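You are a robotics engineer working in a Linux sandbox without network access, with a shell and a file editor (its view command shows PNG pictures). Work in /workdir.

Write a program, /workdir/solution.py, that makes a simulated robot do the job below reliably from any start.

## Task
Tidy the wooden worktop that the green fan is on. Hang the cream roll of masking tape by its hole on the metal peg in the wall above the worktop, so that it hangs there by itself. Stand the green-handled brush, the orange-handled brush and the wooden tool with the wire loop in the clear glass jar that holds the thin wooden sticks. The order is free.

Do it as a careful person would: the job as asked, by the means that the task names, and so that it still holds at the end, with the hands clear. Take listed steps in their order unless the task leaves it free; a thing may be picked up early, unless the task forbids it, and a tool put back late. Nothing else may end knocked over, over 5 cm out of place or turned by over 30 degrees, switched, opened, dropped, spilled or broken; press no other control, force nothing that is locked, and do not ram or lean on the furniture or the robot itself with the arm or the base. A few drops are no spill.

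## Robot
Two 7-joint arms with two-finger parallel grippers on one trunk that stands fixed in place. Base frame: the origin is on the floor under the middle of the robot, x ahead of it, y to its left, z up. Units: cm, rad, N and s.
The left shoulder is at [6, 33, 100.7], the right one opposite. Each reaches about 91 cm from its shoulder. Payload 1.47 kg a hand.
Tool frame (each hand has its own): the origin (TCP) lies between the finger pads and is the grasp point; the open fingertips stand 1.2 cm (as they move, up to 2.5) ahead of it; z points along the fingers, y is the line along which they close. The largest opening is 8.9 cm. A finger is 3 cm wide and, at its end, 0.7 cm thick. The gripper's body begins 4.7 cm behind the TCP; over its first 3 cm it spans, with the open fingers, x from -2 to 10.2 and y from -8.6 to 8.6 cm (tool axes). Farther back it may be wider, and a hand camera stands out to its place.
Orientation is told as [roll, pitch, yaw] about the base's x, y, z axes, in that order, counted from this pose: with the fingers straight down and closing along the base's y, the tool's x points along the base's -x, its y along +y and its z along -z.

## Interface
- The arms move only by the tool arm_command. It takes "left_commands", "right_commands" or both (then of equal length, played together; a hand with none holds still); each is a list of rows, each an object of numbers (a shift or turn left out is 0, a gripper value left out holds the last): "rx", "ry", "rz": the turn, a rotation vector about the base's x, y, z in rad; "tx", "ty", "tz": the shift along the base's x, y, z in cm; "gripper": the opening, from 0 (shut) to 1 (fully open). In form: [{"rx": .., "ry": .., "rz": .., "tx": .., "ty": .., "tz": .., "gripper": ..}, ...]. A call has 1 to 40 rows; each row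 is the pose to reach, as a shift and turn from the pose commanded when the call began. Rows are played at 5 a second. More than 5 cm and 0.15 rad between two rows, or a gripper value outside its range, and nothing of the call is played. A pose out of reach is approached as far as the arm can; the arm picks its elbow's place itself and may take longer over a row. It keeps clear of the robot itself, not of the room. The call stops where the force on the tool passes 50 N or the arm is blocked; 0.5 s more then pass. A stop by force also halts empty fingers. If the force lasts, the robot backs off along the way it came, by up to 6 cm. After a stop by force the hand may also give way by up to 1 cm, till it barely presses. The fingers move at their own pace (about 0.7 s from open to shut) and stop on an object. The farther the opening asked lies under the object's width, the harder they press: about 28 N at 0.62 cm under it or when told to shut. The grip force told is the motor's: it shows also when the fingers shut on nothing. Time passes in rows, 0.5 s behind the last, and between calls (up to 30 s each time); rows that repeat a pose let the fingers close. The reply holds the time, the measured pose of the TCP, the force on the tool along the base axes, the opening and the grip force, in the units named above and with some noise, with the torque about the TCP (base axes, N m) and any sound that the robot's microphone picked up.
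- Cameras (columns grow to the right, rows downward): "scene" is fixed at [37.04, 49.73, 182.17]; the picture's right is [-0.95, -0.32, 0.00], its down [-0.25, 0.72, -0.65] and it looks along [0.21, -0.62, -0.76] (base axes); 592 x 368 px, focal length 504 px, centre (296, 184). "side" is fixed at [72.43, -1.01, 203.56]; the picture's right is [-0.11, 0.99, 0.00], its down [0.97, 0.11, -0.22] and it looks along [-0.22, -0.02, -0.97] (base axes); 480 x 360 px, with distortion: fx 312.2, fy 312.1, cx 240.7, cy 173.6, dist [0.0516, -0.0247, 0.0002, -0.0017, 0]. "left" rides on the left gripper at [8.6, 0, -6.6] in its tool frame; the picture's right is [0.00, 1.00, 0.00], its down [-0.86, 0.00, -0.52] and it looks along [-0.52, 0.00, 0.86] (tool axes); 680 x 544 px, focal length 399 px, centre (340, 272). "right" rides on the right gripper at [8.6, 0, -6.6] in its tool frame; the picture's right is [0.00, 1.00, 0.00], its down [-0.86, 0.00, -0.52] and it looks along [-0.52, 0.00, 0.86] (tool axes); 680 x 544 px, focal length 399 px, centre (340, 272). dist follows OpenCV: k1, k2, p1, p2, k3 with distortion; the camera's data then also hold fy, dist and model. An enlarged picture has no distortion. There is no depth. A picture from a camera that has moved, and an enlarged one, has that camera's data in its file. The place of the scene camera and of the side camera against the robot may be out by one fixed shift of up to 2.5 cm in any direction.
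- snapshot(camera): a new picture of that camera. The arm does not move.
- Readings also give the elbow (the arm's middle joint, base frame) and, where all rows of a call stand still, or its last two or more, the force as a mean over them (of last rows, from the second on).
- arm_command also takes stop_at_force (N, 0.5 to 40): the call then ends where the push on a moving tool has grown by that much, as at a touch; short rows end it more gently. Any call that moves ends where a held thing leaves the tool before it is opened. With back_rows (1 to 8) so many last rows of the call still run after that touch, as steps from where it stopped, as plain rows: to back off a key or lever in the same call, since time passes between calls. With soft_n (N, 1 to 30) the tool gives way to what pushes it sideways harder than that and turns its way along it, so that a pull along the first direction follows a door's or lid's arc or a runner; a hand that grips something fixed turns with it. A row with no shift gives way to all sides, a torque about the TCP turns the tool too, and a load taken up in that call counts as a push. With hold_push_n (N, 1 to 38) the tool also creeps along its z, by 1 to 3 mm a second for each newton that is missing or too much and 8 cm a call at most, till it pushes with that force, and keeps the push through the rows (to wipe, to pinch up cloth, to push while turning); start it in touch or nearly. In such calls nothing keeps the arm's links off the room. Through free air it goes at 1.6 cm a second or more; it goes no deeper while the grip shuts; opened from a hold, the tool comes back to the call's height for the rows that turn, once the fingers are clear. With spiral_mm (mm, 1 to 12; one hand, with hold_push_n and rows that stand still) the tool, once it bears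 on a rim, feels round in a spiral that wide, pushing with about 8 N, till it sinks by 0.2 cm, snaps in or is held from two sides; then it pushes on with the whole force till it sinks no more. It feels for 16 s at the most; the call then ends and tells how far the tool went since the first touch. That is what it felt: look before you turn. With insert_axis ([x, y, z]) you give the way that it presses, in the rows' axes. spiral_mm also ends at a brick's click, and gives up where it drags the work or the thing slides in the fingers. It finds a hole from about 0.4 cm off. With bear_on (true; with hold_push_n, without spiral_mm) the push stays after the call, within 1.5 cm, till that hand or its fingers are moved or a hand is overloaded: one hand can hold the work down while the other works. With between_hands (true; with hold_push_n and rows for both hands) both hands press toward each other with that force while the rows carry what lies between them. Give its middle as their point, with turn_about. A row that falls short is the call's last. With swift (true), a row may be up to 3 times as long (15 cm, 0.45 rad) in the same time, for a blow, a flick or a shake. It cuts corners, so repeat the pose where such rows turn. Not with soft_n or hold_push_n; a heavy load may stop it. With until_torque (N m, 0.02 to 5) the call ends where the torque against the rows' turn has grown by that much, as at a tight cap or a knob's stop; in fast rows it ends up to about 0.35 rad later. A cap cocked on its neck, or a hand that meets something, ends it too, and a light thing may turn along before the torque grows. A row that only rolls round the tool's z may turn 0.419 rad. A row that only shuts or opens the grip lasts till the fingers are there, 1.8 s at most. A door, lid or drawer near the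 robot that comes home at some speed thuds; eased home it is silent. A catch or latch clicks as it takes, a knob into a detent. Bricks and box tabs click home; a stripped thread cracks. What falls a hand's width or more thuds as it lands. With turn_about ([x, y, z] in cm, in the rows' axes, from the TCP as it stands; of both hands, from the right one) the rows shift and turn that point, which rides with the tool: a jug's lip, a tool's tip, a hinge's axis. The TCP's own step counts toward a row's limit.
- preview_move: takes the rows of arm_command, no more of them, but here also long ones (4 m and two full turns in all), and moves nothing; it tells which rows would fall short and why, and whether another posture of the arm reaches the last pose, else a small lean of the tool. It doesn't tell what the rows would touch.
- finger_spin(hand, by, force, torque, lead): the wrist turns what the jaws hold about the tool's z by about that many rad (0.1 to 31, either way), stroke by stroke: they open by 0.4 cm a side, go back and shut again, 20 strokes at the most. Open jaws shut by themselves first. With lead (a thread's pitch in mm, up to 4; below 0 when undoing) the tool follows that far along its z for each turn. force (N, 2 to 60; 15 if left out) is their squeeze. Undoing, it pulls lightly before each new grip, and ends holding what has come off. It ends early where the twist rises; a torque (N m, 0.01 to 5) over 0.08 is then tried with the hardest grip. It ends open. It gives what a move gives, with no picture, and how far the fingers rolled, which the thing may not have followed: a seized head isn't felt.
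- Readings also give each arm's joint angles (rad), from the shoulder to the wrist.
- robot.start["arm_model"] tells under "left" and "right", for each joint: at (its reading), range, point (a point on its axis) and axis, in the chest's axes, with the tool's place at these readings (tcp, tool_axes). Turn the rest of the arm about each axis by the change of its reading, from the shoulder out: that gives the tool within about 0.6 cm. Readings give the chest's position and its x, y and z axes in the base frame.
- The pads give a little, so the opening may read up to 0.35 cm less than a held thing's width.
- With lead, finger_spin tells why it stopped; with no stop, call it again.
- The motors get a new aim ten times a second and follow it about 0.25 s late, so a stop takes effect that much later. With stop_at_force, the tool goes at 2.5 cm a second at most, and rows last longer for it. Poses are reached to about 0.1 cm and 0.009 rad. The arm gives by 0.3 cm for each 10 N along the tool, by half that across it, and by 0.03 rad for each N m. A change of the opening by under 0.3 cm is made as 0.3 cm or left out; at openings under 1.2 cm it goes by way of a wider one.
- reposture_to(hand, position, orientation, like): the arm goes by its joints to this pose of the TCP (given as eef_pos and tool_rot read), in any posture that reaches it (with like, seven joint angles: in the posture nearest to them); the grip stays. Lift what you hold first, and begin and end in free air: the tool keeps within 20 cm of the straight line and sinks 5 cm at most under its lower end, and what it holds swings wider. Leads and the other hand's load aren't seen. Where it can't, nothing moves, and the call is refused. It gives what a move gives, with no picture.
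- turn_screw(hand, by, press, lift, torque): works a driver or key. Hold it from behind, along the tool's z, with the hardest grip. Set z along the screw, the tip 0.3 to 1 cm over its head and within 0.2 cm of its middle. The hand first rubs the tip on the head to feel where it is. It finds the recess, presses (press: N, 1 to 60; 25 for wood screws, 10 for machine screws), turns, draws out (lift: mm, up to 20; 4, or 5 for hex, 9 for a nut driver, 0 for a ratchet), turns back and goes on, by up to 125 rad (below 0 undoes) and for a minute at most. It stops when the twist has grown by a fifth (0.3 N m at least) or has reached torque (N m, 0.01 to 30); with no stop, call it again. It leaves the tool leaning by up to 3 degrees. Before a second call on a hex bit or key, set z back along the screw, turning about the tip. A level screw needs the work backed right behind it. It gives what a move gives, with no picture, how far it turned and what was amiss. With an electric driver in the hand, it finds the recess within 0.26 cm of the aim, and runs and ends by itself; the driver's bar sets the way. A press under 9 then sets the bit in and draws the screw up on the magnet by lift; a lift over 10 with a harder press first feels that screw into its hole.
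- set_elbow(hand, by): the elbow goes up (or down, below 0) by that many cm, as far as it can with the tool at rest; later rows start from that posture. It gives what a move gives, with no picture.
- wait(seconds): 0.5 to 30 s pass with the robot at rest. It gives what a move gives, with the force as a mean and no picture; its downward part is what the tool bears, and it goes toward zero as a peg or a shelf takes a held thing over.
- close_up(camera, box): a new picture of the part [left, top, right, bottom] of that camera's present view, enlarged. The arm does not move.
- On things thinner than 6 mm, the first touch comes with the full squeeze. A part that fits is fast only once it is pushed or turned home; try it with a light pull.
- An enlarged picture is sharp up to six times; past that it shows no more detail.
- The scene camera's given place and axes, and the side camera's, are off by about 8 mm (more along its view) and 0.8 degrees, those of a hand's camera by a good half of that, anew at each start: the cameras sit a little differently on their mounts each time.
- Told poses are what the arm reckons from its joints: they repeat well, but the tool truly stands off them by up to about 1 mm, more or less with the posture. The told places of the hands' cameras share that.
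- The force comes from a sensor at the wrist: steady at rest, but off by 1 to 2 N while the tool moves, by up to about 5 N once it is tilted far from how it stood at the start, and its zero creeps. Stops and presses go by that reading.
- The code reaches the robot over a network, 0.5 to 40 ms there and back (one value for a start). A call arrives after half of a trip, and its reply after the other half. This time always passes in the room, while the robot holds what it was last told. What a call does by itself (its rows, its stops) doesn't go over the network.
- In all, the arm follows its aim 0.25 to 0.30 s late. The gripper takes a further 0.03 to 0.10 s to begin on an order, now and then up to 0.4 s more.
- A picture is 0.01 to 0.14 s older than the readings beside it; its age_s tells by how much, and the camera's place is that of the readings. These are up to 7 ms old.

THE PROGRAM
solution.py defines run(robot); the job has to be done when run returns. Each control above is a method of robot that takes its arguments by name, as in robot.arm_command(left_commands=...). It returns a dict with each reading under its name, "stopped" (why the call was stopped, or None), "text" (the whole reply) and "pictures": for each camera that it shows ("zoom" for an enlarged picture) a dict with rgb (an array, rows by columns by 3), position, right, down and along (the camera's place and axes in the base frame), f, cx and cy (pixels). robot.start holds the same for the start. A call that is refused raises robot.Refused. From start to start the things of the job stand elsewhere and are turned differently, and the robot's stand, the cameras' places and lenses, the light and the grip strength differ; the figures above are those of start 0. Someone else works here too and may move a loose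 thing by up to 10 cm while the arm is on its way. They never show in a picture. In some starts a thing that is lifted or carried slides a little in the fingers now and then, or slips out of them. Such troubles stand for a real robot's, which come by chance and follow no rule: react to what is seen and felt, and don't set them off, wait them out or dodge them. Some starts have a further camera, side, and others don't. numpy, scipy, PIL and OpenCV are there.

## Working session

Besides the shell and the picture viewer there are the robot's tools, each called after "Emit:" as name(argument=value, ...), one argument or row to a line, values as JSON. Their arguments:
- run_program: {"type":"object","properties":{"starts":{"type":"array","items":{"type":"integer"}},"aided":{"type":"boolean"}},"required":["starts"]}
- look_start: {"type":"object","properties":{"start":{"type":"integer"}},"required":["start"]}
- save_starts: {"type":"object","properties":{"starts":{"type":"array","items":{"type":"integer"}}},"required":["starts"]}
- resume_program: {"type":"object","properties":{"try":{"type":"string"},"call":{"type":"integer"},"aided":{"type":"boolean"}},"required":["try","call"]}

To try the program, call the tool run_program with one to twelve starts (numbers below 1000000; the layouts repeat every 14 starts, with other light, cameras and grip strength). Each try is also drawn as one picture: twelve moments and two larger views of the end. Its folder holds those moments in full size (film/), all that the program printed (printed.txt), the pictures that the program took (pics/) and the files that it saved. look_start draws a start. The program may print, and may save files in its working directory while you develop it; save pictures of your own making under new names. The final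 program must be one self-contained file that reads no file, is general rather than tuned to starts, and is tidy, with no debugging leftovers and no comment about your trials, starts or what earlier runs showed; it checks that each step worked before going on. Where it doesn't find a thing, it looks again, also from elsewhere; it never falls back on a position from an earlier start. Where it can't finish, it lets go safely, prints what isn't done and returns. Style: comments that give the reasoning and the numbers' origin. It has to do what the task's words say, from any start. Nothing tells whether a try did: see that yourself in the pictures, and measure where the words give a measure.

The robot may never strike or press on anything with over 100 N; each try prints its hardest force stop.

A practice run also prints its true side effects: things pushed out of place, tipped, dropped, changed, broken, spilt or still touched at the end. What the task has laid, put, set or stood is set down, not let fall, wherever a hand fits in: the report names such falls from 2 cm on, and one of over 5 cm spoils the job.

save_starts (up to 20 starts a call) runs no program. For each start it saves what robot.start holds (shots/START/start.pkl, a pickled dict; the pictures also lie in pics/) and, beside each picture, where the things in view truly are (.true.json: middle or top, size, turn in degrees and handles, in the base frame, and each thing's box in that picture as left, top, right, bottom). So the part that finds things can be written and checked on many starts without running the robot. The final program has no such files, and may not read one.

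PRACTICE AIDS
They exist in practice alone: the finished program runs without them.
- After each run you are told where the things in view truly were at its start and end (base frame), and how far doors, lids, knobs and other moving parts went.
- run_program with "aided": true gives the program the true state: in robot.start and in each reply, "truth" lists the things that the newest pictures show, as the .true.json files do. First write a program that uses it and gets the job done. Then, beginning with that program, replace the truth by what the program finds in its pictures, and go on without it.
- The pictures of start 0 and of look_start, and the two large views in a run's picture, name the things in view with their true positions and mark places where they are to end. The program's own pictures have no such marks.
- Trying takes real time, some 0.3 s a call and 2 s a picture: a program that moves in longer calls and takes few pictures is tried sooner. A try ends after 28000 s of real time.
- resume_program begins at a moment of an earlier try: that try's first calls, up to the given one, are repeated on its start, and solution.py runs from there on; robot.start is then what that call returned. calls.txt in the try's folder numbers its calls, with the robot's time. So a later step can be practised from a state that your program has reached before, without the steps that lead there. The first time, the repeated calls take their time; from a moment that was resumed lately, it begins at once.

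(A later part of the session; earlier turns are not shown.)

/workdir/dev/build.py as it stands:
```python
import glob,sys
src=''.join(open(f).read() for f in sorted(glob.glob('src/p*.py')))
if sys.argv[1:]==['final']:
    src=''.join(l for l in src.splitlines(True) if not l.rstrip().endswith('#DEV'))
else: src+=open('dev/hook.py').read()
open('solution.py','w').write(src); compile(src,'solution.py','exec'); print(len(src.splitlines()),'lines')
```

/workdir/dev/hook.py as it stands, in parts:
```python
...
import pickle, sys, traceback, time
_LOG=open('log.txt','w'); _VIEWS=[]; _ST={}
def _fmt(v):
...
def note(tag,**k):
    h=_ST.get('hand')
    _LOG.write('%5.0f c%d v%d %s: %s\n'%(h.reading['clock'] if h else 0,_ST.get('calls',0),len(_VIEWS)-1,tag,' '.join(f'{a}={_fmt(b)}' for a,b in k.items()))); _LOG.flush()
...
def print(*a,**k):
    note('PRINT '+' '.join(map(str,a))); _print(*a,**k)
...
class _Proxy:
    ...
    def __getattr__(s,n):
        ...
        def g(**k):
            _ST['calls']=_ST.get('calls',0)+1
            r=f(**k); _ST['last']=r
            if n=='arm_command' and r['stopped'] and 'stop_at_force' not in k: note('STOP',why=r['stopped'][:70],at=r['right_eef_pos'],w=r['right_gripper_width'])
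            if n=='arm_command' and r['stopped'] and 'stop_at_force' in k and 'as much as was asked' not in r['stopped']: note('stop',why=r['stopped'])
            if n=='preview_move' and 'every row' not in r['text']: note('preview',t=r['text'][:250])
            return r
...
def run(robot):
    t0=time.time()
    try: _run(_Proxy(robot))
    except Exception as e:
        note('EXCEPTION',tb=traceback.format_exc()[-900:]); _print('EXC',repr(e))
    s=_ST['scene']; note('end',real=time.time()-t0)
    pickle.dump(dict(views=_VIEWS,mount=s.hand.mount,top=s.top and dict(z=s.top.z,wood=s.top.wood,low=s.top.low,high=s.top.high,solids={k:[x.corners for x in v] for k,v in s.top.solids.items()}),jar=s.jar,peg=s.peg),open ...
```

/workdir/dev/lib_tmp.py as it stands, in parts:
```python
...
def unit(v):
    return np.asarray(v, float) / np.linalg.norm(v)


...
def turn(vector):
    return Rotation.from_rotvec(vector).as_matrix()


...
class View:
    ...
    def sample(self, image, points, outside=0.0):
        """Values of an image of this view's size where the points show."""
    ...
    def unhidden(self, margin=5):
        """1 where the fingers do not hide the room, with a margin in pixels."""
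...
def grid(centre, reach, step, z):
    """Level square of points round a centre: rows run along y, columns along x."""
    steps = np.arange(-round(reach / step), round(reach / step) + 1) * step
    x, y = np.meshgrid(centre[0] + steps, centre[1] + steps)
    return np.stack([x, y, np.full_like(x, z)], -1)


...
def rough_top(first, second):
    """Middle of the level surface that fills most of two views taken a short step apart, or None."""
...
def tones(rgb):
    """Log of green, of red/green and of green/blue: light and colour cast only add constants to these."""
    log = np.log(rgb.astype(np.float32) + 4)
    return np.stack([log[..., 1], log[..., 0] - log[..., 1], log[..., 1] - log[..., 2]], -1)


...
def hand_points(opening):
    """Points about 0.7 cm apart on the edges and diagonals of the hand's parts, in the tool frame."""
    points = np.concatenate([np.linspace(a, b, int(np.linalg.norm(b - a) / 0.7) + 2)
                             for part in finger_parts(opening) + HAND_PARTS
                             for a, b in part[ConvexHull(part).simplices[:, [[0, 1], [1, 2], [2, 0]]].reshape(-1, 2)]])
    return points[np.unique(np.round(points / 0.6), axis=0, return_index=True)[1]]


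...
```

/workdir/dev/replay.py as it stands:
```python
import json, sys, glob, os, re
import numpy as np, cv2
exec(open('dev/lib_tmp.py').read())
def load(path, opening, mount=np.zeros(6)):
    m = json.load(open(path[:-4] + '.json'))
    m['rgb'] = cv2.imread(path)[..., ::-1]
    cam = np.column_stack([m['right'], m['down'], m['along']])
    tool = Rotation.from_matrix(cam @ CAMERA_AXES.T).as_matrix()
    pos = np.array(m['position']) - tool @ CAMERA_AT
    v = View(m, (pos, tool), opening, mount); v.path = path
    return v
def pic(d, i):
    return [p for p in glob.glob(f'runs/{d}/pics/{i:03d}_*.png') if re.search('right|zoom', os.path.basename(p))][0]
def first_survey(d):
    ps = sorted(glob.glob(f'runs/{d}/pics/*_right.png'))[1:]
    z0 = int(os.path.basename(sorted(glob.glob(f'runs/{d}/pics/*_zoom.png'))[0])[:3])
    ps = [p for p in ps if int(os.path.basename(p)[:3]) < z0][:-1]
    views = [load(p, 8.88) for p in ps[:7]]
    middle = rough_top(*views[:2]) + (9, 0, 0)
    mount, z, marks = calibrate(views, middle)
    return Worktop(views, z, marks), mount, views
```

```bash
cd /workdir && cp -r src dev/src_bak5 && python - <<'EOF'
import pickle,glob,numpy as np
seen=set()
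for f in sorted(glob.glob('shots/*/start.pkl')):
    s=pickle.load(open(f,'rb'))
    seen.add((tuple(np.round(s['left_eef_pos'],0)),tuple(np.round(s['left_elbow'],0)),tuple(np.round(s['right_eef_pos'],0)),tuple(np.round(s['right_elbow'],0))))
for x in seen: print([list(map(float,y)) for y in x])
print(s['arm_model']['left'])
EOF
python - <<'EOF'
import re
p='/workdir/dev/hook.py'
s=open(p).read()
s=s.replace("""            if n=='preview_move' and""","""            if n not in ('preview_move','snapshot','close_up'):
                odd=[f'{a} {b}' for a,b in r.items() if a not in s.start and a not in ('text','stopped','pictures','truth') and not a.startswith(('stopped','stops so far','hardest press')) and 'mean force' not in a]
                if odd: note('ODD '+n,what=' | '.join(odd)[:300])
                hp=[b for a,b in r.items() if a.startswith('hardest press')]
                if hp and hp[0]!=_ST.get('hp'): _ST['hp']=hp[0]; note('PRESS',n=hp[0])
                le=np.array(r['left_elbow'])
                if np.linalg.norm(le-_ST.get('le',0))>0.5: _ST['le']=le; note('left elbow '+n,at=le,tcp=r['left_eef_pos'])
                _ST.setdefault('relbow',[]).append(r['right_elbow'])
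            if _ST['calls']>=_STOP_AT: raise KeyError('dev stop')
            if n=='preview_move' and""")
s=s.replace("_LOG=open(","_STOP_AT=10**9\n_LOG=open(")
s=s.replace("s=_ST['scene']; note('end',real=time.time()-t0)","s=_ST['scene']; note('end',real=time.time()-t0,relbow_min=np.min(_ST['relbow'],0),relbow_max=np.max(_ST['relbow'],0))")
open(p,'w').write(s)
EOF
python dev/build.py && sed -i 's/^_STOP_AT=.*/_STOP_AT=36/' solution.py
```

```text
[[33.0, 33.0, 123.0], [-0.0, 47.0, 126.0], [24.0, -22.0, 134.0], [3.0, -39.0, 130.0]]
[[31.0, 8.0, 134.0], [15.0, 25.0, 128.0], [27.0, -17.0, 134.0], [5.0, -35.0, 130.0]]
[[33.0, 33.0, 123.0], [-0.0, 47.0, 126.0], [24.0, -21.0, 134.0], [4.0, -38.0, 130.0]]
[[43.0, 33.0, 123.0], [9.0, 22.0, 128.0], [25.0, -20.0, 134.0], [4.0, -38.0, 130.0]]
[[31.0, 8.0, 134.0], [14.0, 24.0, 128.0], [26.0, -19.0, 134.0], [5.0, -36.0, 130.0]]
[[33.0, 33.0, 123.0], [4.0, 51.0, 124.0], [24.0, -21.0, 134.0], [3.0, -39.0, 130.0]]
[[33.0, 33.0, 123.0], [-1.0, 45.0, 127.0], [24.0, -21.0, 135.0], [4.0, -38.0, 130.0]]
[[31.0, 9.0, 134.0], [12.0, 27.0, 129.0], [26.0, -19.0, 134.0], [5.0, -37.0, 130.0]]
[[33.0, 33.0, 123.0], [0.0, 47.0, 126.0], [24.0, -21.0, 135.0], [4.0, -38.0, 130.0]]
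[[43.0, 33.0, 123.0], [9.0, 45.0, 128.0], [25.0, -20.0, 134.0], [4.0, -38.0, 130.0]]
[[43.0, 33.0, 123.0], [8.0, 23.0, 129.0], [24.0, -22.0, 134.0], [3.0, -39.0, 130.0]]
[[43.0, 33.0, 123.0], [8.0, 22.0, 128.0], [23.0, -22.0, 134.0], [3.0, -39.0, 130.0]]
[[31.0, 9.0, 134.0], [13.0, 27.0, 129.0], [26.0, -18.0, 134.0], [5.0, -36.0, 130.0]]
[[43.0, 33.0, 123.0], [8.0, 23.0, 128.0], [23.0, -22.0, 134.0], [3.0, -39.0, 130.0]]
[[33.0, 33.0, 123.0], [4.0, 51.0, 124.0], [24.0, -21.0, 135.0], [3.0, -39.0, 130.0]]
[[33.0, 33.0, 123.0], [4.0, 51.0, 124.0], [24.0, -21.0, 135.0], [4.0, -38.0, 130.0]]
[[43.0, 33.0, 123.0], [8.0, 22.0, 128.0], [24.0, -21.0, 134.0], [3.0, -39.0, 130.0]]
[[33.0, 33.0, 123.0], [1.0, 18.0, 126.0], [23.0, -23.0, 134.0], [3.0, -40.0, 130.0]]
[[33.0, 33.0, 123.0], [4.0, 51.0, 124.0], [23.0, -22.0, 134.0], [2.0, -39.0, 130.0]]
[[33.0, 33.0, 123.0], [1.0, 18.0, 126.0], [26.0, -19.0, 134.0], [4.0, -36.0, 130.0]]
[[33.0, 33.0, 123.0], [-0.0, 47.0, 126.0], [28.0, -16.0, 134.0], [6.0, -33.0, 130.0]]
[[33.0, 33.0, 123.0], [9.0, 54.0, 122.0], [21.0, -24.0, 134.0], [1.0, -41.0, 129.0]]
[[43.0, 33.0, 123.0], [9.0, 45.0, 128.0], [26.0, -19.0, 134.0], [4.0, -36.0, 130.0]]
[[33.0, 33.0, 123.0], [-0.0, 47.0, 126.0], [25.0, -20.0, 135.0], [5.0, -38.0, 130.0]]
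[[31.0, 8.0, 134.0], [14.0, 25.0, 128.0], [27.0, -16.0, 134.0], [6.0, -34.0, 130.0]]
[[43.0, 33.0, 123.0], [8.0, 22.0, 128.0], [27.0, -18.0, 134.0], [5.0, -35.0, 130.0]]
[[31.0, 8.0, 134.0], [15.0, 24.0, 128.0], [24.0, -21.0, 134.0], [3.0, -38.0, 130.0]]
[[33.0, 33.0, 123.0], [0.0, 47.0, 126.0], [23.0, -22.0, 135.0], [3.0, -39.0, 130.0]]
[[43.0, 33.0, 123.0], [9.0, 21.0, 128.0], [26.0, -19.0, 134.0], [5.0, -37.0, 130.0]]
[[33.0, 33.0, 123.0], [4.0, 51.0, 124.0], [27.0, -18.0, 135.0], [5.0, -35.0, 130.0]]
[[43.0, 33.0, 123.0], [8.0, 23.0, 129.0], [27.0, -18.0, 134.0], [5.0, -35.0, 130.0]]
[[43.0, 33.0, 123.0], [14.0, 50.0, 124.0], [26.0, -19.0, 134.0], [6.0, -37.0, 130.0]]
[[31.0, 8.0, 134.0], [14.0, 25.0, 128.0], [27.0, -17.0, 134.0], [6.0, -34.0, 130.0]]
[[31.0, 9.0, 134.0], [12.0, 27.0, 129.0], [28.0, -16.0, 134.0], [6.0, -34.0, 130.0]]
[[43.0, 33.0, 123.0], [14.0, 50.0, 124.0], [27.0, -17.0, 134.0], [6.0, -35.0, 130.0]]
[[43.0, 33.0, 123.0], [14.0, 49.0, 124.0], [25.0, -21.0, 135.0], [4.0, -38.0, 130.0]]
[[43.0, 33.0, 123.0], [8.0, 22.0, 128.0], [26.0, -19.0, 134.0], [5.0, -37.0, 130.0]]
[[31.0, 7.0, 134.0], [14.0, 25.0, 128.0], [28.0, -15.0, 134.0], [7.0, -33.0, 130.0]]
[[43.0, 33.0, 123.0], [8.0, 22.0, 128.0], [25.0, -19.0, 134.0], [5.0, -37.0, 130.0]]
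[[43.0, 33.0, 123.0], [9.0, 21.0, 128.0], [26.0, -19.0, 135.0], [5.0, -37.0, 130.0]]
[[33.0, 33.0, 123.0], [4.0, 51.0, 124.0], [25.0, -20.0, 135.0], [4.0, -38.0, 130.0]]
[[33.0, 33.0, 123.0], [4.0, 51.0, 124.0], [27.0, -17.0, 134.0], [6.0, -35.0, 130.0]]
[[43.0, 33.0, 123.0], [9.0, 45.0, 128.0], [26.0, -18.0, 135.0], [5.0, -35.0, 130.0]]
[[33.0, 33.0, 123.0], [-1.0, 20.0, 127.0], [26.0, -19.0, 134.0], [6.0, -38.0, 130.0]]
[[33.0, 33.0, 123.0], [9.0, 54.0, 122.0], [24.0, -22.0, 134.0], [3.0, -39.0, 130.0]]
[[43.0, 33.0, 123.0], [8.0, 23.0, 129.0], [27.0, -17.0, 134.0], [6.0, -34.0, 130.0]]
[[33.0, 33.0, 123.0], [0.0, 47.0, 126.0], [23.0, -22.0, 134.0], [3.0, -39.0, 130.0]]
[[33.0, 33.0, 123.0], [-0.0, 47.0, 126.0], [25.0, -20.0, 134.0], [5.0, -38.0, 130.0]]
[[33.0, 33.0, 123.0], [9.0, 54.0, 122.0], [23.0, -22.0, 134.0], [3.0, -40.0, 130.0]]
[[43.0, 33.0, 123.0], [14.0, 49.0, 124.0], [20.0, -25.0, 135.0], [1.0, -41.0, 129.0]]
[[33.0, 33.0, 123.0], [4.0, 51.0, 124.0], [23.0, -22.0, 135.0], [3.0, -40.0, 130.0]]
[[43.0, 33.0, 123.0], [12.0, 48.0, 126.0], [26.0, -19.0, 137.0], [7.0, -34.0, 130.0]]
[[43.0, 33.0, 123.0], [9.0, 21.0, 128.0], [23.0, -22.0, 134.0], [3.0, -39.0, 130.0]]
[[33.0, 33.0, 123.0], [-0.0, 47.0, 126.0], [25.0, -20.0, 134.0], [4.0, -38.0, 130.0]]
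[[31.0, 8.0, 134.0], [14.0, 26.0, 128.0], [25.0, -20.0, 134.0], [4.0, -37.0, 130.0]]
[[31.0, 8.0, 134.0], [14.0, 26.0, 128.0], [25.0, -21.0, 134.0], [4.0, -38.0, 130.0]]
{'at': [1.66295, -0.65171, -0.92101, 1.44025, -0.57893, 2.05931, -2.58274], 'range': [[-3.05433, 3.05433], [-2.02458, 2.05949], [-3.05433, 3.05433], [-0.05236, 3.15905], [-3.05433, 3.05433], [-1.65806, 3.10669], [-3.05433, 3.05433]], 'point': [[6.0, 33.0, 0.0], [6.0, 33.0, 0.0], [7.64, 50.7, 23.3], [11.57, 47.8, 25.22], [36.91, 36.93, 46.97], [36.91, 36.93, 46.97], [43.34, 32.92, 37.25]], 'axis': [[0.0, 0.0, -1.0], [0.9958, -0.0921, 0.0], [-0.0558, -0.6039, -0.7951], [0.6608, 0.5746, -0.4829], [-0.7494, 0.4691, -0.4673], [0.5301, 0.8479, 0.001], [0.0014, -0.0021, 1.0]], 'slides': [False, False, False, False, False, False, False], 'tcp': [43.32, 32.95, 22.27], 'tool_axes': [[-1.0, -0.0001, 0.0014], [-0.0001, 1.0, 0.0021], [-0.0014, 0.0021, -1.0]]}
1657 lines
```

Emit:
run_program(
  starts=[500015,5,2],
  aided=true,
)

```text
start 500015: the program ran to its end; ended at 66 s after 36 calls; force stops 0; side effects: none; picture: runs/028_start500015/film.png
truly, at the start (base frame, cm): masking tape roll middle [53.8, -32.0, 87.9], turned -90.0 degrees; wall peg top [81.5, -5.0, 127.5], turned -90.0 degrees; worn green brush middle [42.4, -24.8, 87.3], turned 90.0 degrees; stick jar top [49.8, -51.0, 87.5], turned -90.0 degrees; worn orange brush middle [54.6, -2.8, 87.3], turned 8.0 degrees; wire loop tool middle [57.8, -46.1, 87.4], turned -90.0 degrees; tap spout middle [71.7, 32.5, 113.0], turned to 0.0 degrees (shut 0.0, open 60.0)
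truly, at the end (base frame, cm): masking tape roll middle [53.8, -32.0, 87.9], turned -90.0 degrees; wall peg top [81.5, -5.0, 127.5], turned -90.0 degrees; worn green brush middle [42.4, -24.8, 87.3], turned 90.0 degrees; stick jar top [49.8, -51.0, 87.5], turned -90.0 degrees; worn orange brush middle [54.6, -2.8, 87.3], turned 8.0 degrees; wire loop tool middle [57.8, -46.1, 87.4], turned -90.0 degrees; fan rotor middle [67.8, -15.0, 100.5], turned to -0.0 degrees (shut 0.0, open 360.0); small drying fan middle [68.0, -15.0, 98.0], turned -90.0 degrees; small rings drawer middle [70.5, -39.7, 93.6], slid to 0.0 (shut 0.0, open 8.5); fan switch middle [64.2, -14.3, 89.6], slid to 0.0 (shut 0.0, open 1.4); small drying fan plug middle [83.8, -29.0, 103.0], turned -90.0 degrees; wooden dowel middle [48.7, -50.8, 94.4], turned -159.0 degrees; small hooks drawer middle [70.5, -39.7, 88.8], slid to 0.0 (shut 0.0, open 8.5); small beads drawer middle [70.5, -46.5, 93.6], slid to 0.0 (shut 0.0, open 8.5); wooden dowel middle [48.9, -51.3, 94.3], turned -162.0 degrees; wooden dowel middle [50.2, -52.1, 94.4], turned -39.0 degrees
truly, parts that move: tap spout turns from 0 (shut) to 60 (open) degrees: 0 at the start, 0 to 0 on the way, 0 at the end; fan rotor turns from 0 (shut) to 360 (open) degrees: -0 at the start, -0 to -0 on the way, -0 at the end; fan switch slides from 0 (shut) to 14 (open) mm: 0 at the start, 0 to 0 on the way, 0 at the end; small rings drawer slides from 0 (shut) to 85 (open) mm: 0 at the start, 0 to 0 on the way, 0 at the end; dial turns from 0 (shut) to 355 (open) degrees: 0 at the start, 0 to 0 on the way, 0 at the end; cold tap turns from 0 (shut) to 85 (open) degrees: 0 at the start, 0 to 0 on the way, 0 at the end; hot tap turns from 0 (shut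) to 85 (open) degrees: 0 at the start, 0 to 0 on the way, 0 at the end; small hooks drawer slides from 0 (shut) to 85 (open) mm: 0 at the start, 0 to 0 on the way, 0 at the end
Setback with the roll of tape: stopped (left hand): the arm was blocked (forearm on something outside); the commanded pose is now the measured one
EXC KeyError('dev stop')

start 5: the program ran to its end; ended at 61 s after 36 calls; force stops 0; side effects: none; picture: runs/028_start5/film.png
truly, at the start (base frame, cm): masking tape roll middle [53.8, -32.0, 87.9], turned -90.0 degrees; wall peg top [81.5, -5.0, 127.5], turned -90.0 degrees; worn green brush middle [42.4, -24.8, 87.3], turned 90.0 degrees; stick jar top [49.8, -51.0, 87.5], turned -90.0 degrees; worn orange brush middle [54.6, -2.8, 87.3], turned 8.0 degrees; wire loop tool middle [57.8, -46.1, 87.4], turned -90.0 degrees; tap spout middle [71.7, 32.5, 113.0], turned to 0.0 degrees (shut 0.0, open 60.0)
truly, at the end (base frame, cm): masking tape roll middle [53.8, -32.0, 87.9], turned -90.0 degrees; wall peg top [81.5, -5.0, 127.5], turned -90.0 degrees; worn green brush middle [42.4, -24.8, 87.3], turned 90.0 degrees; stick jar top [49.8, -51.0, 87.5], turned -90.0 degrees; worn orange brush middle [54.6, -2.8, 87.3], turned 8.0 degrees; wire loop tool middle [57.8, -46.1, 87.4], turned -90.0 degrees; wooden dowel middle [49.3, -52.7, 95.0], turned -156.0 degrees; wooden dowel middle [50.2, -52.1, 94.4], turned -39.0 degrees; wooden dowel middle [48.9, -51.3, 94.3], turned -162.0 degrees; wooden dowel middle [48.7, -50.8, 94.4], turned -159.0 degrees; stick jar middle [49.8, -51.0, 92.3], turned -90.0 degrees; small brass bell middle [67.3, -52.4, 93.2], turned -90.0 degrees; dial middle [37.0, -53.0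, 91.8], turned to 0.0 degrees (shut 0.0, open 355.0); small bells drawer middle [70.5, -53.3, 93.6], slid to 0.0 (shut 0.0, open 8.5); small beads drawer middle [70.5, -46.5, 93.6], slid to 0.0 (shut 0.0, open 8.5); kitchen timer middle [37.0, -53.0, 88.7], turned -90.0 degrees
truly, parts that move: tap spout turns from 0 (shut) to 60 (open) degrees: 0 at the start, 0 to 0 on the way, 0 at the end; fan rotor turns from 0 (shut) to 360 (open) degrees: -0 at the start, -0 to -0 on the way, -0 at the end; fan switch slides from 0 (shut) to 14 (open) mm: 0 at the start, 0 to 0 on the way, 0 at the end; small rings drawer slides from 0 (shut) to 85 (open) mm: 0 at the start, 0 to 0 on the way, 0 at the end; small beads drawer slides from 0 (shut) to 85 (open) mm: 0 at the start, 0 to 0 on the way, 0 at the end; dial turns from 0 (shut) to 355 (open) degrees: 0 at the start, 0 to 0 on the way, 0 at the end; small bells drawer slides from 0 (shut) to 85 (open) mm: 0 at the start, 0 to 0 on the way, 0 at the end
Setback with the roll of tape: stopped in row 4 (left hand): the arm was blocked (forearm on something outside); the commanded pose is now the measured one
EXC KeyError('dev stop')

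start 2: the program ran to its end; ended at 61 s after 36 calls; force stops 0; side effects: none; picture: runs/028_start2/film.png
truly, at the start (base frame, cm): masking tape roll middle [53.8, -27.0, 87.9], turned -90.0 degrees; wall peg top [81.5, 0.0, 127.5], turned -90.0 degrees; worn green brush middle [44.9, -3.0, 87.3], turned 123.0 degrees; stick jar top [49.8, -46.0, 87.5], turned -90.0 degrees; worn orange brush middle [40.4, -19.9, 87.3], turned -108.0 degrees; wire loop tool middle [51.8, -35.7, 87.4], turned 178.0 degrees; tap spout middle [71.7, 37.5, 113.0], turned to 0.0 degrees (shut 0.0, open 60.0)
truly, at the end (base frame, cm): masking tape roll middle [53.8, -27.0, 87.9], turned -90.0 degrees; wall peg top [81.5, 0.0, 127.5], turned -90.0 degrees; worn green brush middle [44.9, -3.0, 87.3], turned 123.0 degrees; stick jar top [49.8, -46.0, 87.5], turned -90.0 degrees; worn orange brush middle [40.4, -19.9, 87.3], turned -108.0 degrees; wire loop tool middle [51.8, -35.7, 87.4], turned 178.0 degrees; fan rotor middle [67.8, -10.0, 100.5], turned to -0.0 degrees (shut 0.0, open 360.0); tap spout middle [71.7, 37.5, 113.0], turned to 0.0 degrees (shut 0.0, open 60.0); small drying fan middle [68.0, -10.0, 98.0], turned -90.0 degrees
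truly, parts that move: tap spout turns from 0 (shut) to 60 (open) degrees: 0 at the start, 0 to 0 on the way, 0 at the end; fan rotor turns from 0 (shut) to 360 (open) degrees: -0 at the start, -0 to -0 on the way, -0 at the end; fan switch slides from 0 (shut) to 14 (open) mm: 0 at the start, 0 to 0 on the way, 0 at the end; small rings drawer slides from 0 (shut) to 85 (open) mm: 0 at the start, 0 to 0 on the way, 0 at the end; dial turns from 0 (shut) to 355 (open) degrees: 0 at the start, 0 to 0 on the way, 0 at the end; small beads drawer slides from 0 (shut) to 85 (open) mm: 0 at the start, 0 to 0 on the way, 0 at the end; small bells drawer slides from 0 (shut) to 85 (open) mm: 0 at the start, 0 to 0 on the way, 0 at the end
EXC KeyError('dev stop')
```

```bash
cd /workdir && for s in 500015 5 2; do echo == $s; grep -a "left elbow\|ODD\|PRESS\|PRINT\|end" runs/028_start$s/log.txt | cut -c1-190 | head -30; done; python - <<'EOF'
import pickle,glob,numpy as np,os
by={}
for f in sorted(glob.glob('shots/*/start.pkl')):
    s=pickle.load(open(f,'rb')); n=int(f.split('/')[1])
    by.setdefault(n%14,set()).add((tuple(map(int,np.round(s['left_eef_pos']))),tuple(map(int,np.round(s['left_elbow'])))))
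for k in sorted(by): print(k,sorted(by[k]))
EOF
grep -l "left hand" runs/*/printed.txt runs/*/log.txt
```

```text
== 500015
    0 c1 v-1 ODD arm_command: what=left joints allow a turn about the tool's z of [1.047, -6.283] | the left forearm leant on something, up to 31 N 
    0 c1 v-1 left elbow arm_command: at=[3.13,53.08,122.49] tcp=[32.76,41.32,122.96]
    0 c3 v0 ODD arm_command: what=right joints allow a turn about the tool's z of [5.411, -0.698] | the left forearm leant on something, up to 36 N 
    0 c3 v0 PRESS: n=35 N
    6 c6 v1 ODD arm_command: what=right joints allow a turn about the tool's z of [4.887, -1.222] | the left forearm leant on something, up to 41 N 
    6 c6 v1 PRESS: n=40 N
   10 c9 v2 ODD arm_command: what=right joints allow a turn about the tool's z of [4.538, -1.396] | the left forearm leant on something, up to 37 N 
   13 c10 v2 ODD reposture_to: what=the left forearm leant on something, up to 37 N 
   15 c13 v3 ODD arm_command: what=right joints allow a turn about the tool's z of [3.491, -3.491] | the left forearm leant on something, up to 37 N 
   20 c14 v3 ODD arm_command: what=right joints allow a turn about the tool's z of [3.142, -3.84] | the left forearm leant on something, up to 39 N 
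   22 c15 v3 ODD reposture_to: what=the left forearm leant on something, up to 48 N 
   22 c15 v3 PRESS: n=48 N
   23 c15 v3 PRINT Setback with the roll of tape: stopped (left hand): the arm was blocked (forearm on something outside); the commanded pose is now the measured one: 
   23 c17 v4 ODD arm_command: what=right joints allow a turn about the tool's z of [2.793, -3.84] | the left forearm leant on something, up to 16 N 
   26 c20 v5 ODD arm_command: what=right joints allow a turn about the tool's z of [4.712, -1.571] | the left forearm leant on something, up to 21 N 
   31 c21 v5 ODD reposture_to: what=the left forearm leant on something, up to 26 N 
   35 c24 v6 ODD arm_command: what=right joints allow a turn about the tool's z of [3.84, -2.094] | the left forearm leant on something, up to 22 N 
   38 c27 v7 ODD arm_command: what=right joints allow a turn about the tool's z of [2.793, -3.665] | the left forearm leant on something, up to 18 N 
   42 c30 v8 ODD arm_command: what=right joints allow a turn about the tool's z of [3.316, -2.967] | the left forearm leant on something, up to 26 N 
   45 c33 v9 ODD arm_command: what=right joints allow a turn about the tool's z of [3.665, -3.84] | the left forearm leant on something, up to 29 N 
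   48 c36 v10 ODD arm_command: what=right joints allow a turn about the tool's z of [4.887, -1.222] | the left forearm leant on something, up to 17 N 
   48 c36 v10 end: real=119.66 relbow_min=[-5.5,-38.89,122.2] relbow_max=[21.3,-12.4,130.41]
== 5
    0 c1 v-1 ODD arm_command: what=left joints allow a turn about the tool's z of [1.047, -6.283] | the left forearm leant on something, up to 35 N 
    0 c1 v-1 PRESS: n=34 N
    0 c1 v-1 left elbow arm_command: at=[3.1,53.1,122.49] tcp=[32.8,41.33,122.94]
    0 c3 v0 ODD arm_command: what=right joints allow a turn about the tool's z of [5.411, -0.698] | the left forearm leant on something, up to 42 N 
    0 c3 v0 PRESS: n=42 N
    6 c6 v1 ODD arm_command: what=right joints allow a turn about the tool's z of [5.236, -0.873] | the left forearm leant on something, up to 48 N 
    6 c6 v1 PRESS: n=48 N
    6 c6 v1 left elbow arm_command: at=[1.4,51.49,123.59] tcp=[32.74,41.47,122.95]
    9 c6 v1 PRINT Setback with the roll of tape: stopped in row 4 (left hand): the arm was blocked (forearm on something outside); the commanded pose is now the measured one: 
    9 c8 v2 ODD arm_command: what=right joints allow a turn about the tool's z of [5.236, -0.873]
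   12 c11 v3 ODD arm_command: what=right joints allow a turn about the tool's z of [4.538, -1.396]
   14 c14 v4 ODD arm_command: what=right joints allow a turn about the tool's z of [4.538, -2.793]
   19 c18 v5 ODD arm_command: what=right joints allow a turn about the tool's z of [3.142, -3.84]
   25 c19 v5 ODD arm_command: what=right joints allow a turn about the tool's z of [2.967, -4.014]
   29 c23 v6 ODD arm_command: what=right joints allow a turn about the tool's z of [2.967, -3.665]
   35 c27 v7 ODD arm_command: what=right joints allow a turn about the tool's z of [4.189, -3.665]
   40 c31 v8 ODD arm_command: what=right joints allow a turn about the tool's z of [5.411, -0.698]
   59 c35 v10 ODD arm_command: what=right joints allow a turn about the tool's z of [5.411, -0.698]
   61 c36 v10 end: real=114.76 relbow_min=[-17.49,-40.19,118.27] relbow_max=[15.99,-16.0,130.41]
== 2
    0 c1 v-1 ODD arm_command: what=left joints allow a turn about the tool's z of [1.047, -6.283]
    0 c1 v-1 left elbow arm_command: at=[7.51,55.89,119.67] tcp=[32.69,42.02,122.9]
    0 c3 v0 ODD arm_command: what=right joints allow a turn about the tool's z of [5.411, -0.698]
    6 c6 v1 ODD arm_command: what=right joints allow a turn about the tool's z of [4.712, -1.222]
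    8 c9 v2 ODD arm_command: what=right joints allow a turn about the tool's z of [4.538, -1.571]
   13 c13 v3 ODD arm_command: what=right joints allow a turn about the tool's z of [3.316, -3.665]
   19 c14 v3 ODD arm_command: what=right joints allow a turn about the tool's z of [2.967, -3.84]
   23 c18 v4 ODD arm_command: what=right joints allow a turn about the tool's z of [2.967, -3.142]
   27 c21 v5 ODD arm_command: what=right joints allow a turn about the tool's z of [4.189, -3.491]
   32 c25 v6 ODD arm_command: what=right joints allow a turn about the tool's z of [5.236, -0.698]
   50 c29 v8 ODD arm_command: what=right joints allow a turn about the tool's z of [6.109, -0.698]
   56 c30 v8 ODD arm_command: what=right joints allow a turn about the tool's z of [6.283, -0.698]
   58 c34 v9 ODD arm_command: what=right joints allow a turn about the tool's z of [4.712, -1.222]
   61 c36 v10 end: real=111.93 relbow_min=[-14.9,-40.7,120.49] relbow_max=[13.3,-18.59,130.39]
0 [((33, 33, 123), (0, 47, 126)), ((33, 33, 123), (1, 18, 126)), ((33, 33, 123), (4, 51, 124)), ((43, 33, 123), (9, 21, 128))]
1 [((33, 33, 123), (0, 47, 126)), ((33, 33, 123), (4, 51, 124)), ((43, 33, 123), (8, 22, 128))]
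2 [((33, 33, 123), (4, 51, 124)), ((33, 33, 123), (9, 54, 122)), ((43, 33, 123), (8, 22, 128)), ((43, 33, 123), (8, 23, 128))]
3 [((31, 7, 134), (14, 25, 128)), ((31, 8, 134), (14, 25, 128)), ((31, 9, 134), (12, 27, 129)), ((31, 9, 134), (13, 27, 129)), ((33, 33, 123), (0, 47, 126))]
4 [((33, 33, 123), (0, 47, 126)), ((33, 33, 123), (1, 18, 126)), ((33, 33, 123), (4, 51, 124)), ((43, 33, 123), (8, 23, 129))]
5 [((33, 33, 123), (-1, 45, 127)), ((33, 33, 123), (4, 51, 124)), ((33, 33, 123), (9, 54, 122)), ((43, 33, 123), (14, 49, 124))]
6 [((31, 8, 134), (14, 26, 128)), ((33, 33, 123), (4, 51, 124)), ((43, 33, 123), (8, 22, 128)), ((43, 33, 123), (9, 45, 128))]
7 [((33, 33, 123), (0, 47, 126)), ((33, 33, 123), (1, 18, 126)), ((43, 33, 123), (9, 45, 128)), ((43, 33, 123), (14, 50, 124))]
8 [((31, 9, 134), (12, 27, 129)), ((33, 33, 123), (4, 51, 124)), ((43, 33, 123), (9, 21, 128)), ((43, 33, 123), (14, 50, 124))]
9 [((31, 8, 134), (15, 24, 128)), ((33, 33, 123), (0, 47, 126)), ((43, 33, 123), (9, 22, 128)), ((43, 33, 123), (12, 48, 126))]
10 [((31, 8, 134), (14, 26, 128)), ((33, 33, 123), (0, 47, 126)), ((33, 33, 123), (4, 51, 124)), ((43, 33, 123), (8, 23, 129))]
11 [((31, 8, 134), (14, 24, 128)), ((31, 8, 134), (15, 25, 128)), ((33, 33, 123), (-1, 20, 127)), ((43, 33, 123), (8, 23, 129))]
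12 [((33, 33, 123), (0, 47, 126)), ((33, 33, 123), (4, 51, 124)), ((33, 33, 123), (9, 54, 122)), ((43, 33, 123), (8, 22, 128))]
13 [((31, 8, 134), (14, 25, 128)), ((43, 33, 123), (9, 21, 128)), ((43, 33, 123), (9, 45, 128)), ((43, 33, 123), (14, 49, 124))]
runs/026_start500015/printed.txt
runs/027_start500015/printed.txt
runs/028_start5/printed.txt
runs/028_start500015/printed.txt
runs/028_start5/log.txt
runs/028_start500015/log.txt
```

```bash
cd /workdir && cat > dev/t_park.py <<'EOF'
import pickle,glob,sys
exec(open('dev/lib_tmp.py').read())
def chain(s,joints):
    m=s['arm_model']['left']; chest=np.array(s['chest position'])
    pts=[np.array(p) for p in m['point']]+[np.array(m['tcp'])]
    tool=np.transpose(m['tool_axes'])
    for i in reversed(range(7)):
        R=turn((joints[i]-m['at'][i])*unit(m['axis'][i])); p=np.array(m['point'][i])
        for k in range(i+1,8): pts[k]=p+R@(pts[k]-p)
        tool=R@tool
    return np.array(pts)+chest,tool
J=np.array(eval(sys.argv[1]))
rows={}
for f in sorted(glob.glob('shots/*/start.pkl')):
    s=pickle.load(open(f,'rb')); j0=np.array(s['left_joint angles'])
    j1=np.append(J,j0[6])
    path=[chain(s,j) for j in np.linspace(j0,j1,30)]
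    P=np.array([p for p,_ in path])
    hp=np.array([(p[7]+hand_points(8.9)@t.T) for p,t in path])
    key=tuple(np.round(j0,1))
    rows[key]=(f"j0 {np.round(j0,1)} elbow y0 {P[0,3,1]:.0f} max {P[:,2:4,1].max():.1f}(start {P[0,2:4,1].max():.1f}) minx {P[:,2:4,0].min():.0f} wrist y {P[:,4:7,1].min():.0f}..{P[:,4:7,1].max():.0f} hand y {hp[...,1].min():.0f}..{hp[...,1].max():.0f} x max {hp[...,0].max():.0f} zmin {hp[...,2].min():.0f}")
for k in sorted(rows): print(rows[k])
print('end',P[-1].round(1),path[-1][1].round(2))
EOF
python dev/t_park.py "[0,-0.5,0,1.1,0,1.6]"
```

```text
j0 [-1.5 -0.5  0.9  1.5  0.5  2.   2.7] elbow y0 21 max 33.0(start 20.7) minx -8 wrist y 24..33 hand y 20..41 x max 49 zmin 122
j0 [-1.4 -0.5  0.9  1.5  0.4  2.   2.7] elbow y0 22 max 33.0(start 21.6) minx -8 wrist y 25..33 hand y 20..41 x max 49 zmin 122
j0 [-1.4 -0.4  0.9  1.5  0.4  1.9  2.8] elbow y0 23 max 33.0(start 22.5) minx -8 wrist y 25..33 hand y 20..41 x max 49 zmin 122
j0 [-1.3 -0.4  0.9  1.5  0.4  1.9  2.8] elbow y0 23 max 33.0(start 23.0) minx -8 wrist y 26..33 hand y 20..41 x max 49 zmin 122
j0 [-1.1 -0.7  0.5  1.7  0.4  2.   2.6] elbow y0 18 max 33.0(start 18.2) minx -9 wrist y 28..33 hand y 23..42 x max 39 zmin 122
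j0 [-0.9 -0.7  0.4  1.7  0.3  2.   2.7] elbow y0 21 max 33.0(start 20.5) minx -9 wrist y 29..33 hand y 23..41 x max 39 zmin 122
j0 [ 0.6  0.1  0.2  0.6 -0.   2.4 -2.3] elbow y0 27 max 34.7(start 30.6) minx -8 wrist y 9..33 hand y 0..39 x max 40 zmin 133
j0 [ 0.6  0.1  0.2  0.7 -0.   2.4 -2.3] elbow y0 27 max 34.8(start 31.0) minx -8 wrist y 9..33 hand y 0..39 x max 40 zmin 133
j0 [ 0.6  0.2  0.2  0.5 -0.1  2.4 -2.3] elbow y0 26 max 34.6(start 29.5) minx -8 wrist y 8..33 hand y -1..39 x max 41 zmin 133
j0 [ 0.6  0.2  0.3  0.5 -0.1  2.4 -2.3] elbow y0 26 max 34.5(start 29.8) minx -8 wrist y 8..33 hand y -1..39 x max 41 zmin 133
j0 [ 0.7  0.1  0.   0.7 -0.   2.4 -2.4] elbow y0 27 max 35.2(start 30.7) minx -8 wrist y 9..33 hand y 1..40 x max 40 zmin 133
j0 [ 0.7  0.2  0.2  0.5 -0.1  2.4 -2.3] elbow y0 25 max 34.6(start 28.8) minx -8 wrist y 7..33 hand y -1..39 x max 41 zmin 133
j0 [ 0.7  0.3  0.2  0.4 -0.1  2.5 -2.3] elbow y0 24 max 34.6(start 28.3) minx -8 wrist y 8..33 hand y -1..39 x max 41 zmin 133
j0 [ 0.8  0.2  0.   0.5 -0.   2.4 -2.4] elbow y0 25 max 35.0(start 29.2) minx -8 wrist y 8..33 hand y -1..39 x max 41 zmin 133
j0 [ 0.9 -0.6 -0.4  1.7 -0.3  2.  -2.7] elbow y0 45 max 46.5(start 46.5) minx -9 wrist y 33..37 hand y 25..43 x max 39 zmin 122
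j0 [ 0.9  0.3 -0.2  0.4  0.1  2.5 -2.4] elbow y0 24 max 35.1(start 27.3) minx -8 wrist y 8..33 hand y -1..40 x max 41 zmin 133
j0 [ 1.  -0.7 -0.5  1.7 -0.3  2.  -2.7] elbow y0 47 max 48.8(start 48.8) minx -9 wrist y 33..38 hand y 25..43 x max 39 zmin 122
j0 [ 1.3 -0.8 -0.6  1.7 -0.5  2.1 -2.5] elbow y0 51 max 53.5(start 53.5) minx -9 wrist y 33..40 hand y 25..43 x max 39 zmin 122
j0 [ 1.5 -0.5 -0.9  1.5 -0.4  2.  -2.7] elbow y0 45 max 47.4(start 47.4) minx -8 wrist y 33..41 hand y 25..46 x max 49 zmin 122
j0 [ 1.6 -0.9 -0.6  1.7 -0.6  2.2 -2.3] elbow y0 54 max 56.4(start 56.4) minx -9 wrist y 33..42 hand y 24..44 x max 39 zmin 122
j0 [ 1.7 -0.7 -0.9  1.4 -0.6  2.1 -2.6] elbow y0 48 max 50.7(start 50.7) minx -8 wrist y 33..43 hand y 25..47 x max 49 zmin 122
j0 [ 1.8 -0.8 -0.9  1.4 -0.7  2.1 -2.5] elbow y0 49 max 52.7(start 52.7) minx -9 wrist y 33..45 hand y 24..47 x max 49 zmin 122
j0 [ 1.8 -0.8 -0.9  1.4 -0.7  2.2 -2.5] elbow y0 50 max 53.0(start 52.9) minx -9 wrist y 33..45 hand y 25..48 x max 49 zmin 122
j0 [ 1.8 -0.7 -0.9  1.4 -0.7  2.1 -2.5] elbow y0 49 max 52.5(start 52.5) minx -8 wrist y 33..45 hand y 25..48 x max 49 zmin 122
end [[  6.   33.  100.7]
 [  6.   33.  100.7]
 [ -8.   33.  126.4]
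 [ -3.4  33.  128.9]
 [  9.5  33.  161.6]
 [  9.5  33.  161.6]
 [ 21.8  33.  162. ]
 [ 33.9  33.  153.2]] [[-0.5  -0.31  0.81]
 [-0.53  0.85 -0.  ]
 [-0.69 -0.43 -0.59]]
```

```bash
cd /workdir && python dev/t_park.py "[0,-0.5,0,1.1,0,2.5]" | cut -c36- | sort | uniq | tail -34
```

```text
  0.04]
2.3] elbow y0 24 max 34.6(start 28.3) minx -8 wrist y 8..33 hand y -1..39 x max 37 zmin 133
2.3] elbow y0 25 max 34.6(start 28.8) minx -8 wrist y 7..33 hand y -1..39 x max 37 zmin 133
2.3] elbow y0 26 max 34.5(start 29.8) minx -8 wrist y 8..33 hand y -1..39 x max 37 zmin 133
2.3] elbow y0 26 max 34.6(start 29.5) minx -8 wrist y 8..33 hand y -1..39 x max 37 zmin 133
2.3] elbow y0 27 max 34.7(start 30.6) minx -8 wrist y 9..33 hand y 0..39 x max 37 zmin 133
2.3] elbow y0 27 max 34.8(start 31.0) minx -8 wrist y 9..33 hand y 0..39 x max 37 zmin 133
2.3] elbow y0 54 max 56.4(start 56.4) minx -9 wrist y 33..42 hand y 24..46 x max 39 zmin 122
2.4] elbow y0 24 max 35.1(start 27.3) minx -8 wrist y 8..33 hand y -1..40 x max 38 zmin 133
2.4] elbow y0 25 max 35.0(start 29.2) minx -8 wrist y 8..33 hand y -1..39 x max 37 zmin 133
2.4] elbow y0 27 max 35.2(start 30.7) minx -8 wrist y 9..33 hand y 1..40 x max 37 zmin 133
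2.5] elbow y0 49 max 52.5(start 52.5) minx -8 wrist y 33..45 hand y 25..49 x max 49 zmin 122
2.5] elbow y0 49 max 52.7(start 52.7) minx -9 wrist y 33..45 hand y 24..49 x max 49 zmin 122
2.5] elbow y0 50 max 53.0(start 52.9) minx -9 wrist y 33..45 hand y 25..50 x max 49 zmin 122
2.5] elbow y0 51 max 53.5(start 53.5) minx -9 wrist y 33..40 hand y 25..45 x max 39 zmin 122
2.6] elbow y0 18 max 33.0(start 18.2) minx -9 wrist y 28..33 hand y 22..42 x max 39 zmin 122
2.6] elbow y0 48 max 50.7(start 50.7) minx -8 wrist y 33..43 hand y 25..48 x max 49 zmin 122
2.7] elbow y0 21 max 33.0(start 20.5) minx -9 wrist y 29..33 hand y 22..41 x max 39 zmin 122
2.7] elbow y0 21 max 33.0(start 20.7) minx -8 wrist y 24..33 hand y 19..41 x max 49 zmin 122
2.7] elbow y0 22 max 33.0(start 21.6) minx -8 wrist y 25..33 hand y 19..41 x max 49 zmin 122
2.7] elbow y0 45 max 46.5(start 46.5) minx -9 wrist y 33..37 hand y 25..44 x max 39 zmin 122
2.7] elbow y0 45 max 47.4(start 47.4) minx -8 wrist y 33..41 hand y 25..47 x max 49 zmin 122
2.7] elbow y0 47 max 48.8(start 48.8) minx -9 wrist y 33..38 hand y 25..44 x max 39 zmin 122
2.8] elbow y0 23 max 33.0(start 22.5) minx -8 wrist y 25..33 hand y 19..41 x max 49 zmin 122
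2.8] elbow y0 23 max 33.0(start 23.0) minx -8 wrist y 26..33 hand y 20..41 x max 49 zmin 122
```

```bash
cd /workdir && cat > dev/t_warm.py <<'EOF'
exec(open('dev/replay.py').read())
import glob
rows=[]
for d in sorted(glob.glob('runs/02[1236]_start*')):
    d=os.path.basename(d)
    if d.endswith('500015'): 
        idx=(2,5,8,13,19,22,27)
        views=[load(pic(d,i),8.88) for i in idx]
    else:
        ps=sorted(glob.glob(f'runs/{d}/pics/*_right.png'))[1:8]
        views=[load(p,8.88) for p in ps]
    txt=None
    mid=rough_top(*views[:2])
    if mid is None: print(d,'no rough'); continue
    wood=grid(mid+(-5,0,0),10,0.5,87); sink=grid(mid+(8,55,0),8,0.5,80)
    def warm(pts):
        out=[]
        for v in views:
            t=cv2.GaussianBlur(tones(v.rgb),(0,0),6); w=t[...,1]+t[...,2]
            ok=v.sample(v.unhidden(30),pts)>0.99
            out.append(v.sample(w,pts)[ok])
        return np.percentile(np.concatenate(out),[1,5,50,95,99]).round(2)
    print(d,mid.round(0),'wood',warm(wood),'sink',warm(sink))
EOF
python dev/t_warm.py | cut -c5-
```

```text
start200 [ 46. -23.  87.] wood [0.34 0.38 0.49 0.57 0.6 ] sink [0.11 0.11 0.12 0.13 0.15]
start201 [ 47. -28.  87.] wood [0.17 0.21 0.34 0.42 0.45] sink [-0.03 -0.03 -0.03 -0.01  0.  ]
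start202 [ 41. -16.  87.] wood [0.21 0.25 0.38 0.45 0.48] sink [-0.02 -0.02 -0.01  0.    0.02]
start203 [ 41. -22.  88.] wood [0.27 0.3  0.42 0.49 0.51] sink [0.04 0.04 0.05 0.06 0.08]
start204 [ 47. -20.  87.] wood [0.36 0.4  0.52 0.61 0.73] sink [0.13 0.13 0.14 0.15 0.2 ]
start205 [ 46. -18.  87.] wood [0.17 0.21 0.35 0.43 0.46] sink [-0.03 -0.03 -0.02 -0.01  0.  ]
start206 [ 50. -19.  86.] wood [0.25 0.32 0.47 0.55 0.58] sink [0.1  0.11 0.11 0.13 0.15]
start207 [ 45. -17.  88.] wood [0.15 0.19 0.33 0.41 0.43] sink [-0.06 -0.06 -0.05 -0.03 -0.02]
start208 [ 43. -22.  88.] wood [0.27 0.31 0.43 0.51 0.54] sink [0.04 0.04 0.05 0.06 0.08]
start209 [ 45. -17.  87.] wood [0.14 0.17 0.3  0.39 0.46] sink [-0.08 -0.07 -0.07 -0.05 -0.04]
start210 [ 52. -23.  88.] wood [0.19 0.23 0.34 0.42 0.45] sink [-0.02 -0.02 -0.02 -0.    0.01]
start211 [ 45. -17.  88.] wood [0.28 0.32 0.46 0.57 0.66] sink [0.08 0.08 0.09 0.1  0.12]
start212 [ 45. -23.  87.] wood [0.19 0.22 0.33 0.43 0.52] sink [-0.05 -0.05 -0.04 -0.03 -0.02]
start213 [ 46. -18.  87.] wood [0.2  0.23 0.34 0.42 0.45] sink [-0.05 -0.05 -0.04 -0.03 -0.02]
start3114 [ 42. -17.  87.] wood [0.26 0.31 0.44 0.51 0.54] sink [0.04 0.04 0.05 0.06 0.08]
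start3115 [ 43. -20.  87.] wood [0.54 0.6  0.73 0.81 0.85] sink [0.35 0.36 0.37 0.38 0.39]
start4216 [ 47. -24.  88.] wood [0.27 0.3  0.43 0.54 0.64] sink [0.02 0.03 0.03 0.05 0.07]
start4217 [ 46. -17.  88.] wood [0.2  0.24 0.35 0.43 0.46] sink [-0.05 -0.05 -0.04 -0.03 -0.02]
start5318 [ 41. -23.  87.] wood [0.3  0.34 0.45 0.53 0.57] sink [0.07 0.08 0.09 0.1  0.14]
start5319 [ 46. -18.  88.] wood [0.33 0.37 0.5  0.61 0.7 ] sink [0.1  0.11 0.11 0.13 0.17]
start6420 [ 46. -18.  88.] wood [0.29 0.33 0.44 0.53 0.63] sink [0.05 0.05 0.06 0.07 0.09]
start6421 [ 46. -18.  87.] wood [0.17 0.21 0.34 0.42 0.45] sink [-0.05 -0.04 -0.04 -0.03 -0.01]
start7522 [ 47. -22.  87.] wood [0.21 0.25 0.38 0.45 0.48] sink [-0.01 -0.01 -0.    0.01  0.02]
start7523 [ 46. -28.  87.] wood [0.14 0.18 0.31 0.39 0.41] sink [-0.09 -0.08 -0.08 -0.06 -0.05]
start14142 [ 47. -24.  87.] wood [0.25 0.28 0.41 0.51 0.61] sink [0.02 0.03 0.03 0.05 0.07]
start16180 [ 52. -16.  88.] wood [0.29 0.34 0.49 0.57 0.63] sink [0.1  0.11 0.12 0.13 0.15]
start17320 [ 46. -23.  86.] wood [0.27 0.31 0.43 0.55 0.65] sink [0.04 0.04 0.05 0.07 0.1 ]
start22361 [ 46. -17.  87.] wood [0.18 0.22 0.35 0.42 0.45] sink [-0.04 -0.03 -0.03 -0.01  0.  ]
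start23607 [ 47. -17.  87.] wood [0.18 0.21 0.32 0.4  0.42] sink [-0.07 -0.07 -0.06 -0.04 -0.03]
start27183 [ 44. -16.  88.] wood [0.3  0.34 0.48 0.56 0.59] sink [0.11 0.11 0.12 0.13 0.16]
start31400 [ 43. -21.  87.] wood [0.3  0.34 0.46 0.53 0.56] sink [0.07 0.08 0.09 0.1  0.12]
start41421 [ 47. -18.  87.] wood [0.27 0.33 0.44 0.52 0.55] sink [0.06 0.06 0.07 0.09 0.1 ]
start57722 [ 51. -22.  87.] wood [0.3  0.34 0.47 0.55 0.59] sink [0.08 0.08 0.09 0.1  0.13]
start69315 [ 46. -18.  88.] wood [0.32 0.35 0.48 0.59 0.69] sink [0.09 0.09 0.1  0.12 0.15]
start73205 [ 47. -18.  87.] wood [0.31 0.35 0.48 0.58 0.66] sink [0.09 0.1  0.11 0.12 0.15]
start86603 [ 45. -18.  87.] wood [0.27 0.31 0.45 0.55 0.63] sink [0.07 0.07 0.08 0.09 0.12]
start500010 [ 52. -21.  87.] wood [0.12 0.15 0.26 0.33 0.36] sink [-0.1  -0.1  -0.09 -0.08 -0.06]
start500011 [ 46. -18.  88.] wood [0.29 0.34 0.47 0.57 0.66] sink [0.08 0.08 0.09 0.1  0.13]
start500012 [ 46. -23.  87.] wood [0.34 0.39 0.53 0.64 0.74] sink [0.14 0.14 0.15 0.17 0.19]
start500013 [ 48. -19.  87.] wood [0.22 0.26 0.38 0.46 0.5 ] sink [0.01 0.02 0.02 0.04 0.06]
start500014 [ 45. -22.  87.] wood [0.24 0.29 0.41 0.49 0.51] sink [0.02 0.02 0.03 0.04 0.06]
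start500015 [ 45. -27.  88.] wood [0.17 0.23 0.34 0.42 0.45] sink [-0.06 -0.06 -0.05 -0.03 -0.  ]
start500016 [ 41. -17.  88.] wood [0.19 0.24 0.37 0.45 0.47] sink [-0.02 -0.02 -0.01 -0.    0.01]
start500017 [ 41. -22.  88.] wood [0.37 0.41 0.53 0.61 0.64] sink [0.15 0.15 0.16 0.18 0.2 ]
start500018 [ 47. -17.  87.] wood [0.17 0.22 0.34 0.43 0.49] sink [-0.05 -0.05 -0.04 -0.03 -0.02]
start500019 [ 46. -18.  87.] wood [0.12 0.16 0.28 0.36 0.39] sink [-0.1  -0.09 -0.09 -0.07 -0.06]
start500020 [ 52. -17.  87.] wood [0.29 0.33 0.45 0.53 0.57] sink [0.06 0.06 0.07 0.09 0.1 ]
start500021 [ 46. -19.  88.] wood [0.23 0.28 0.39 0.47 0.5 ] sink [-0.    0.    0.01  0.02  0.04]
```

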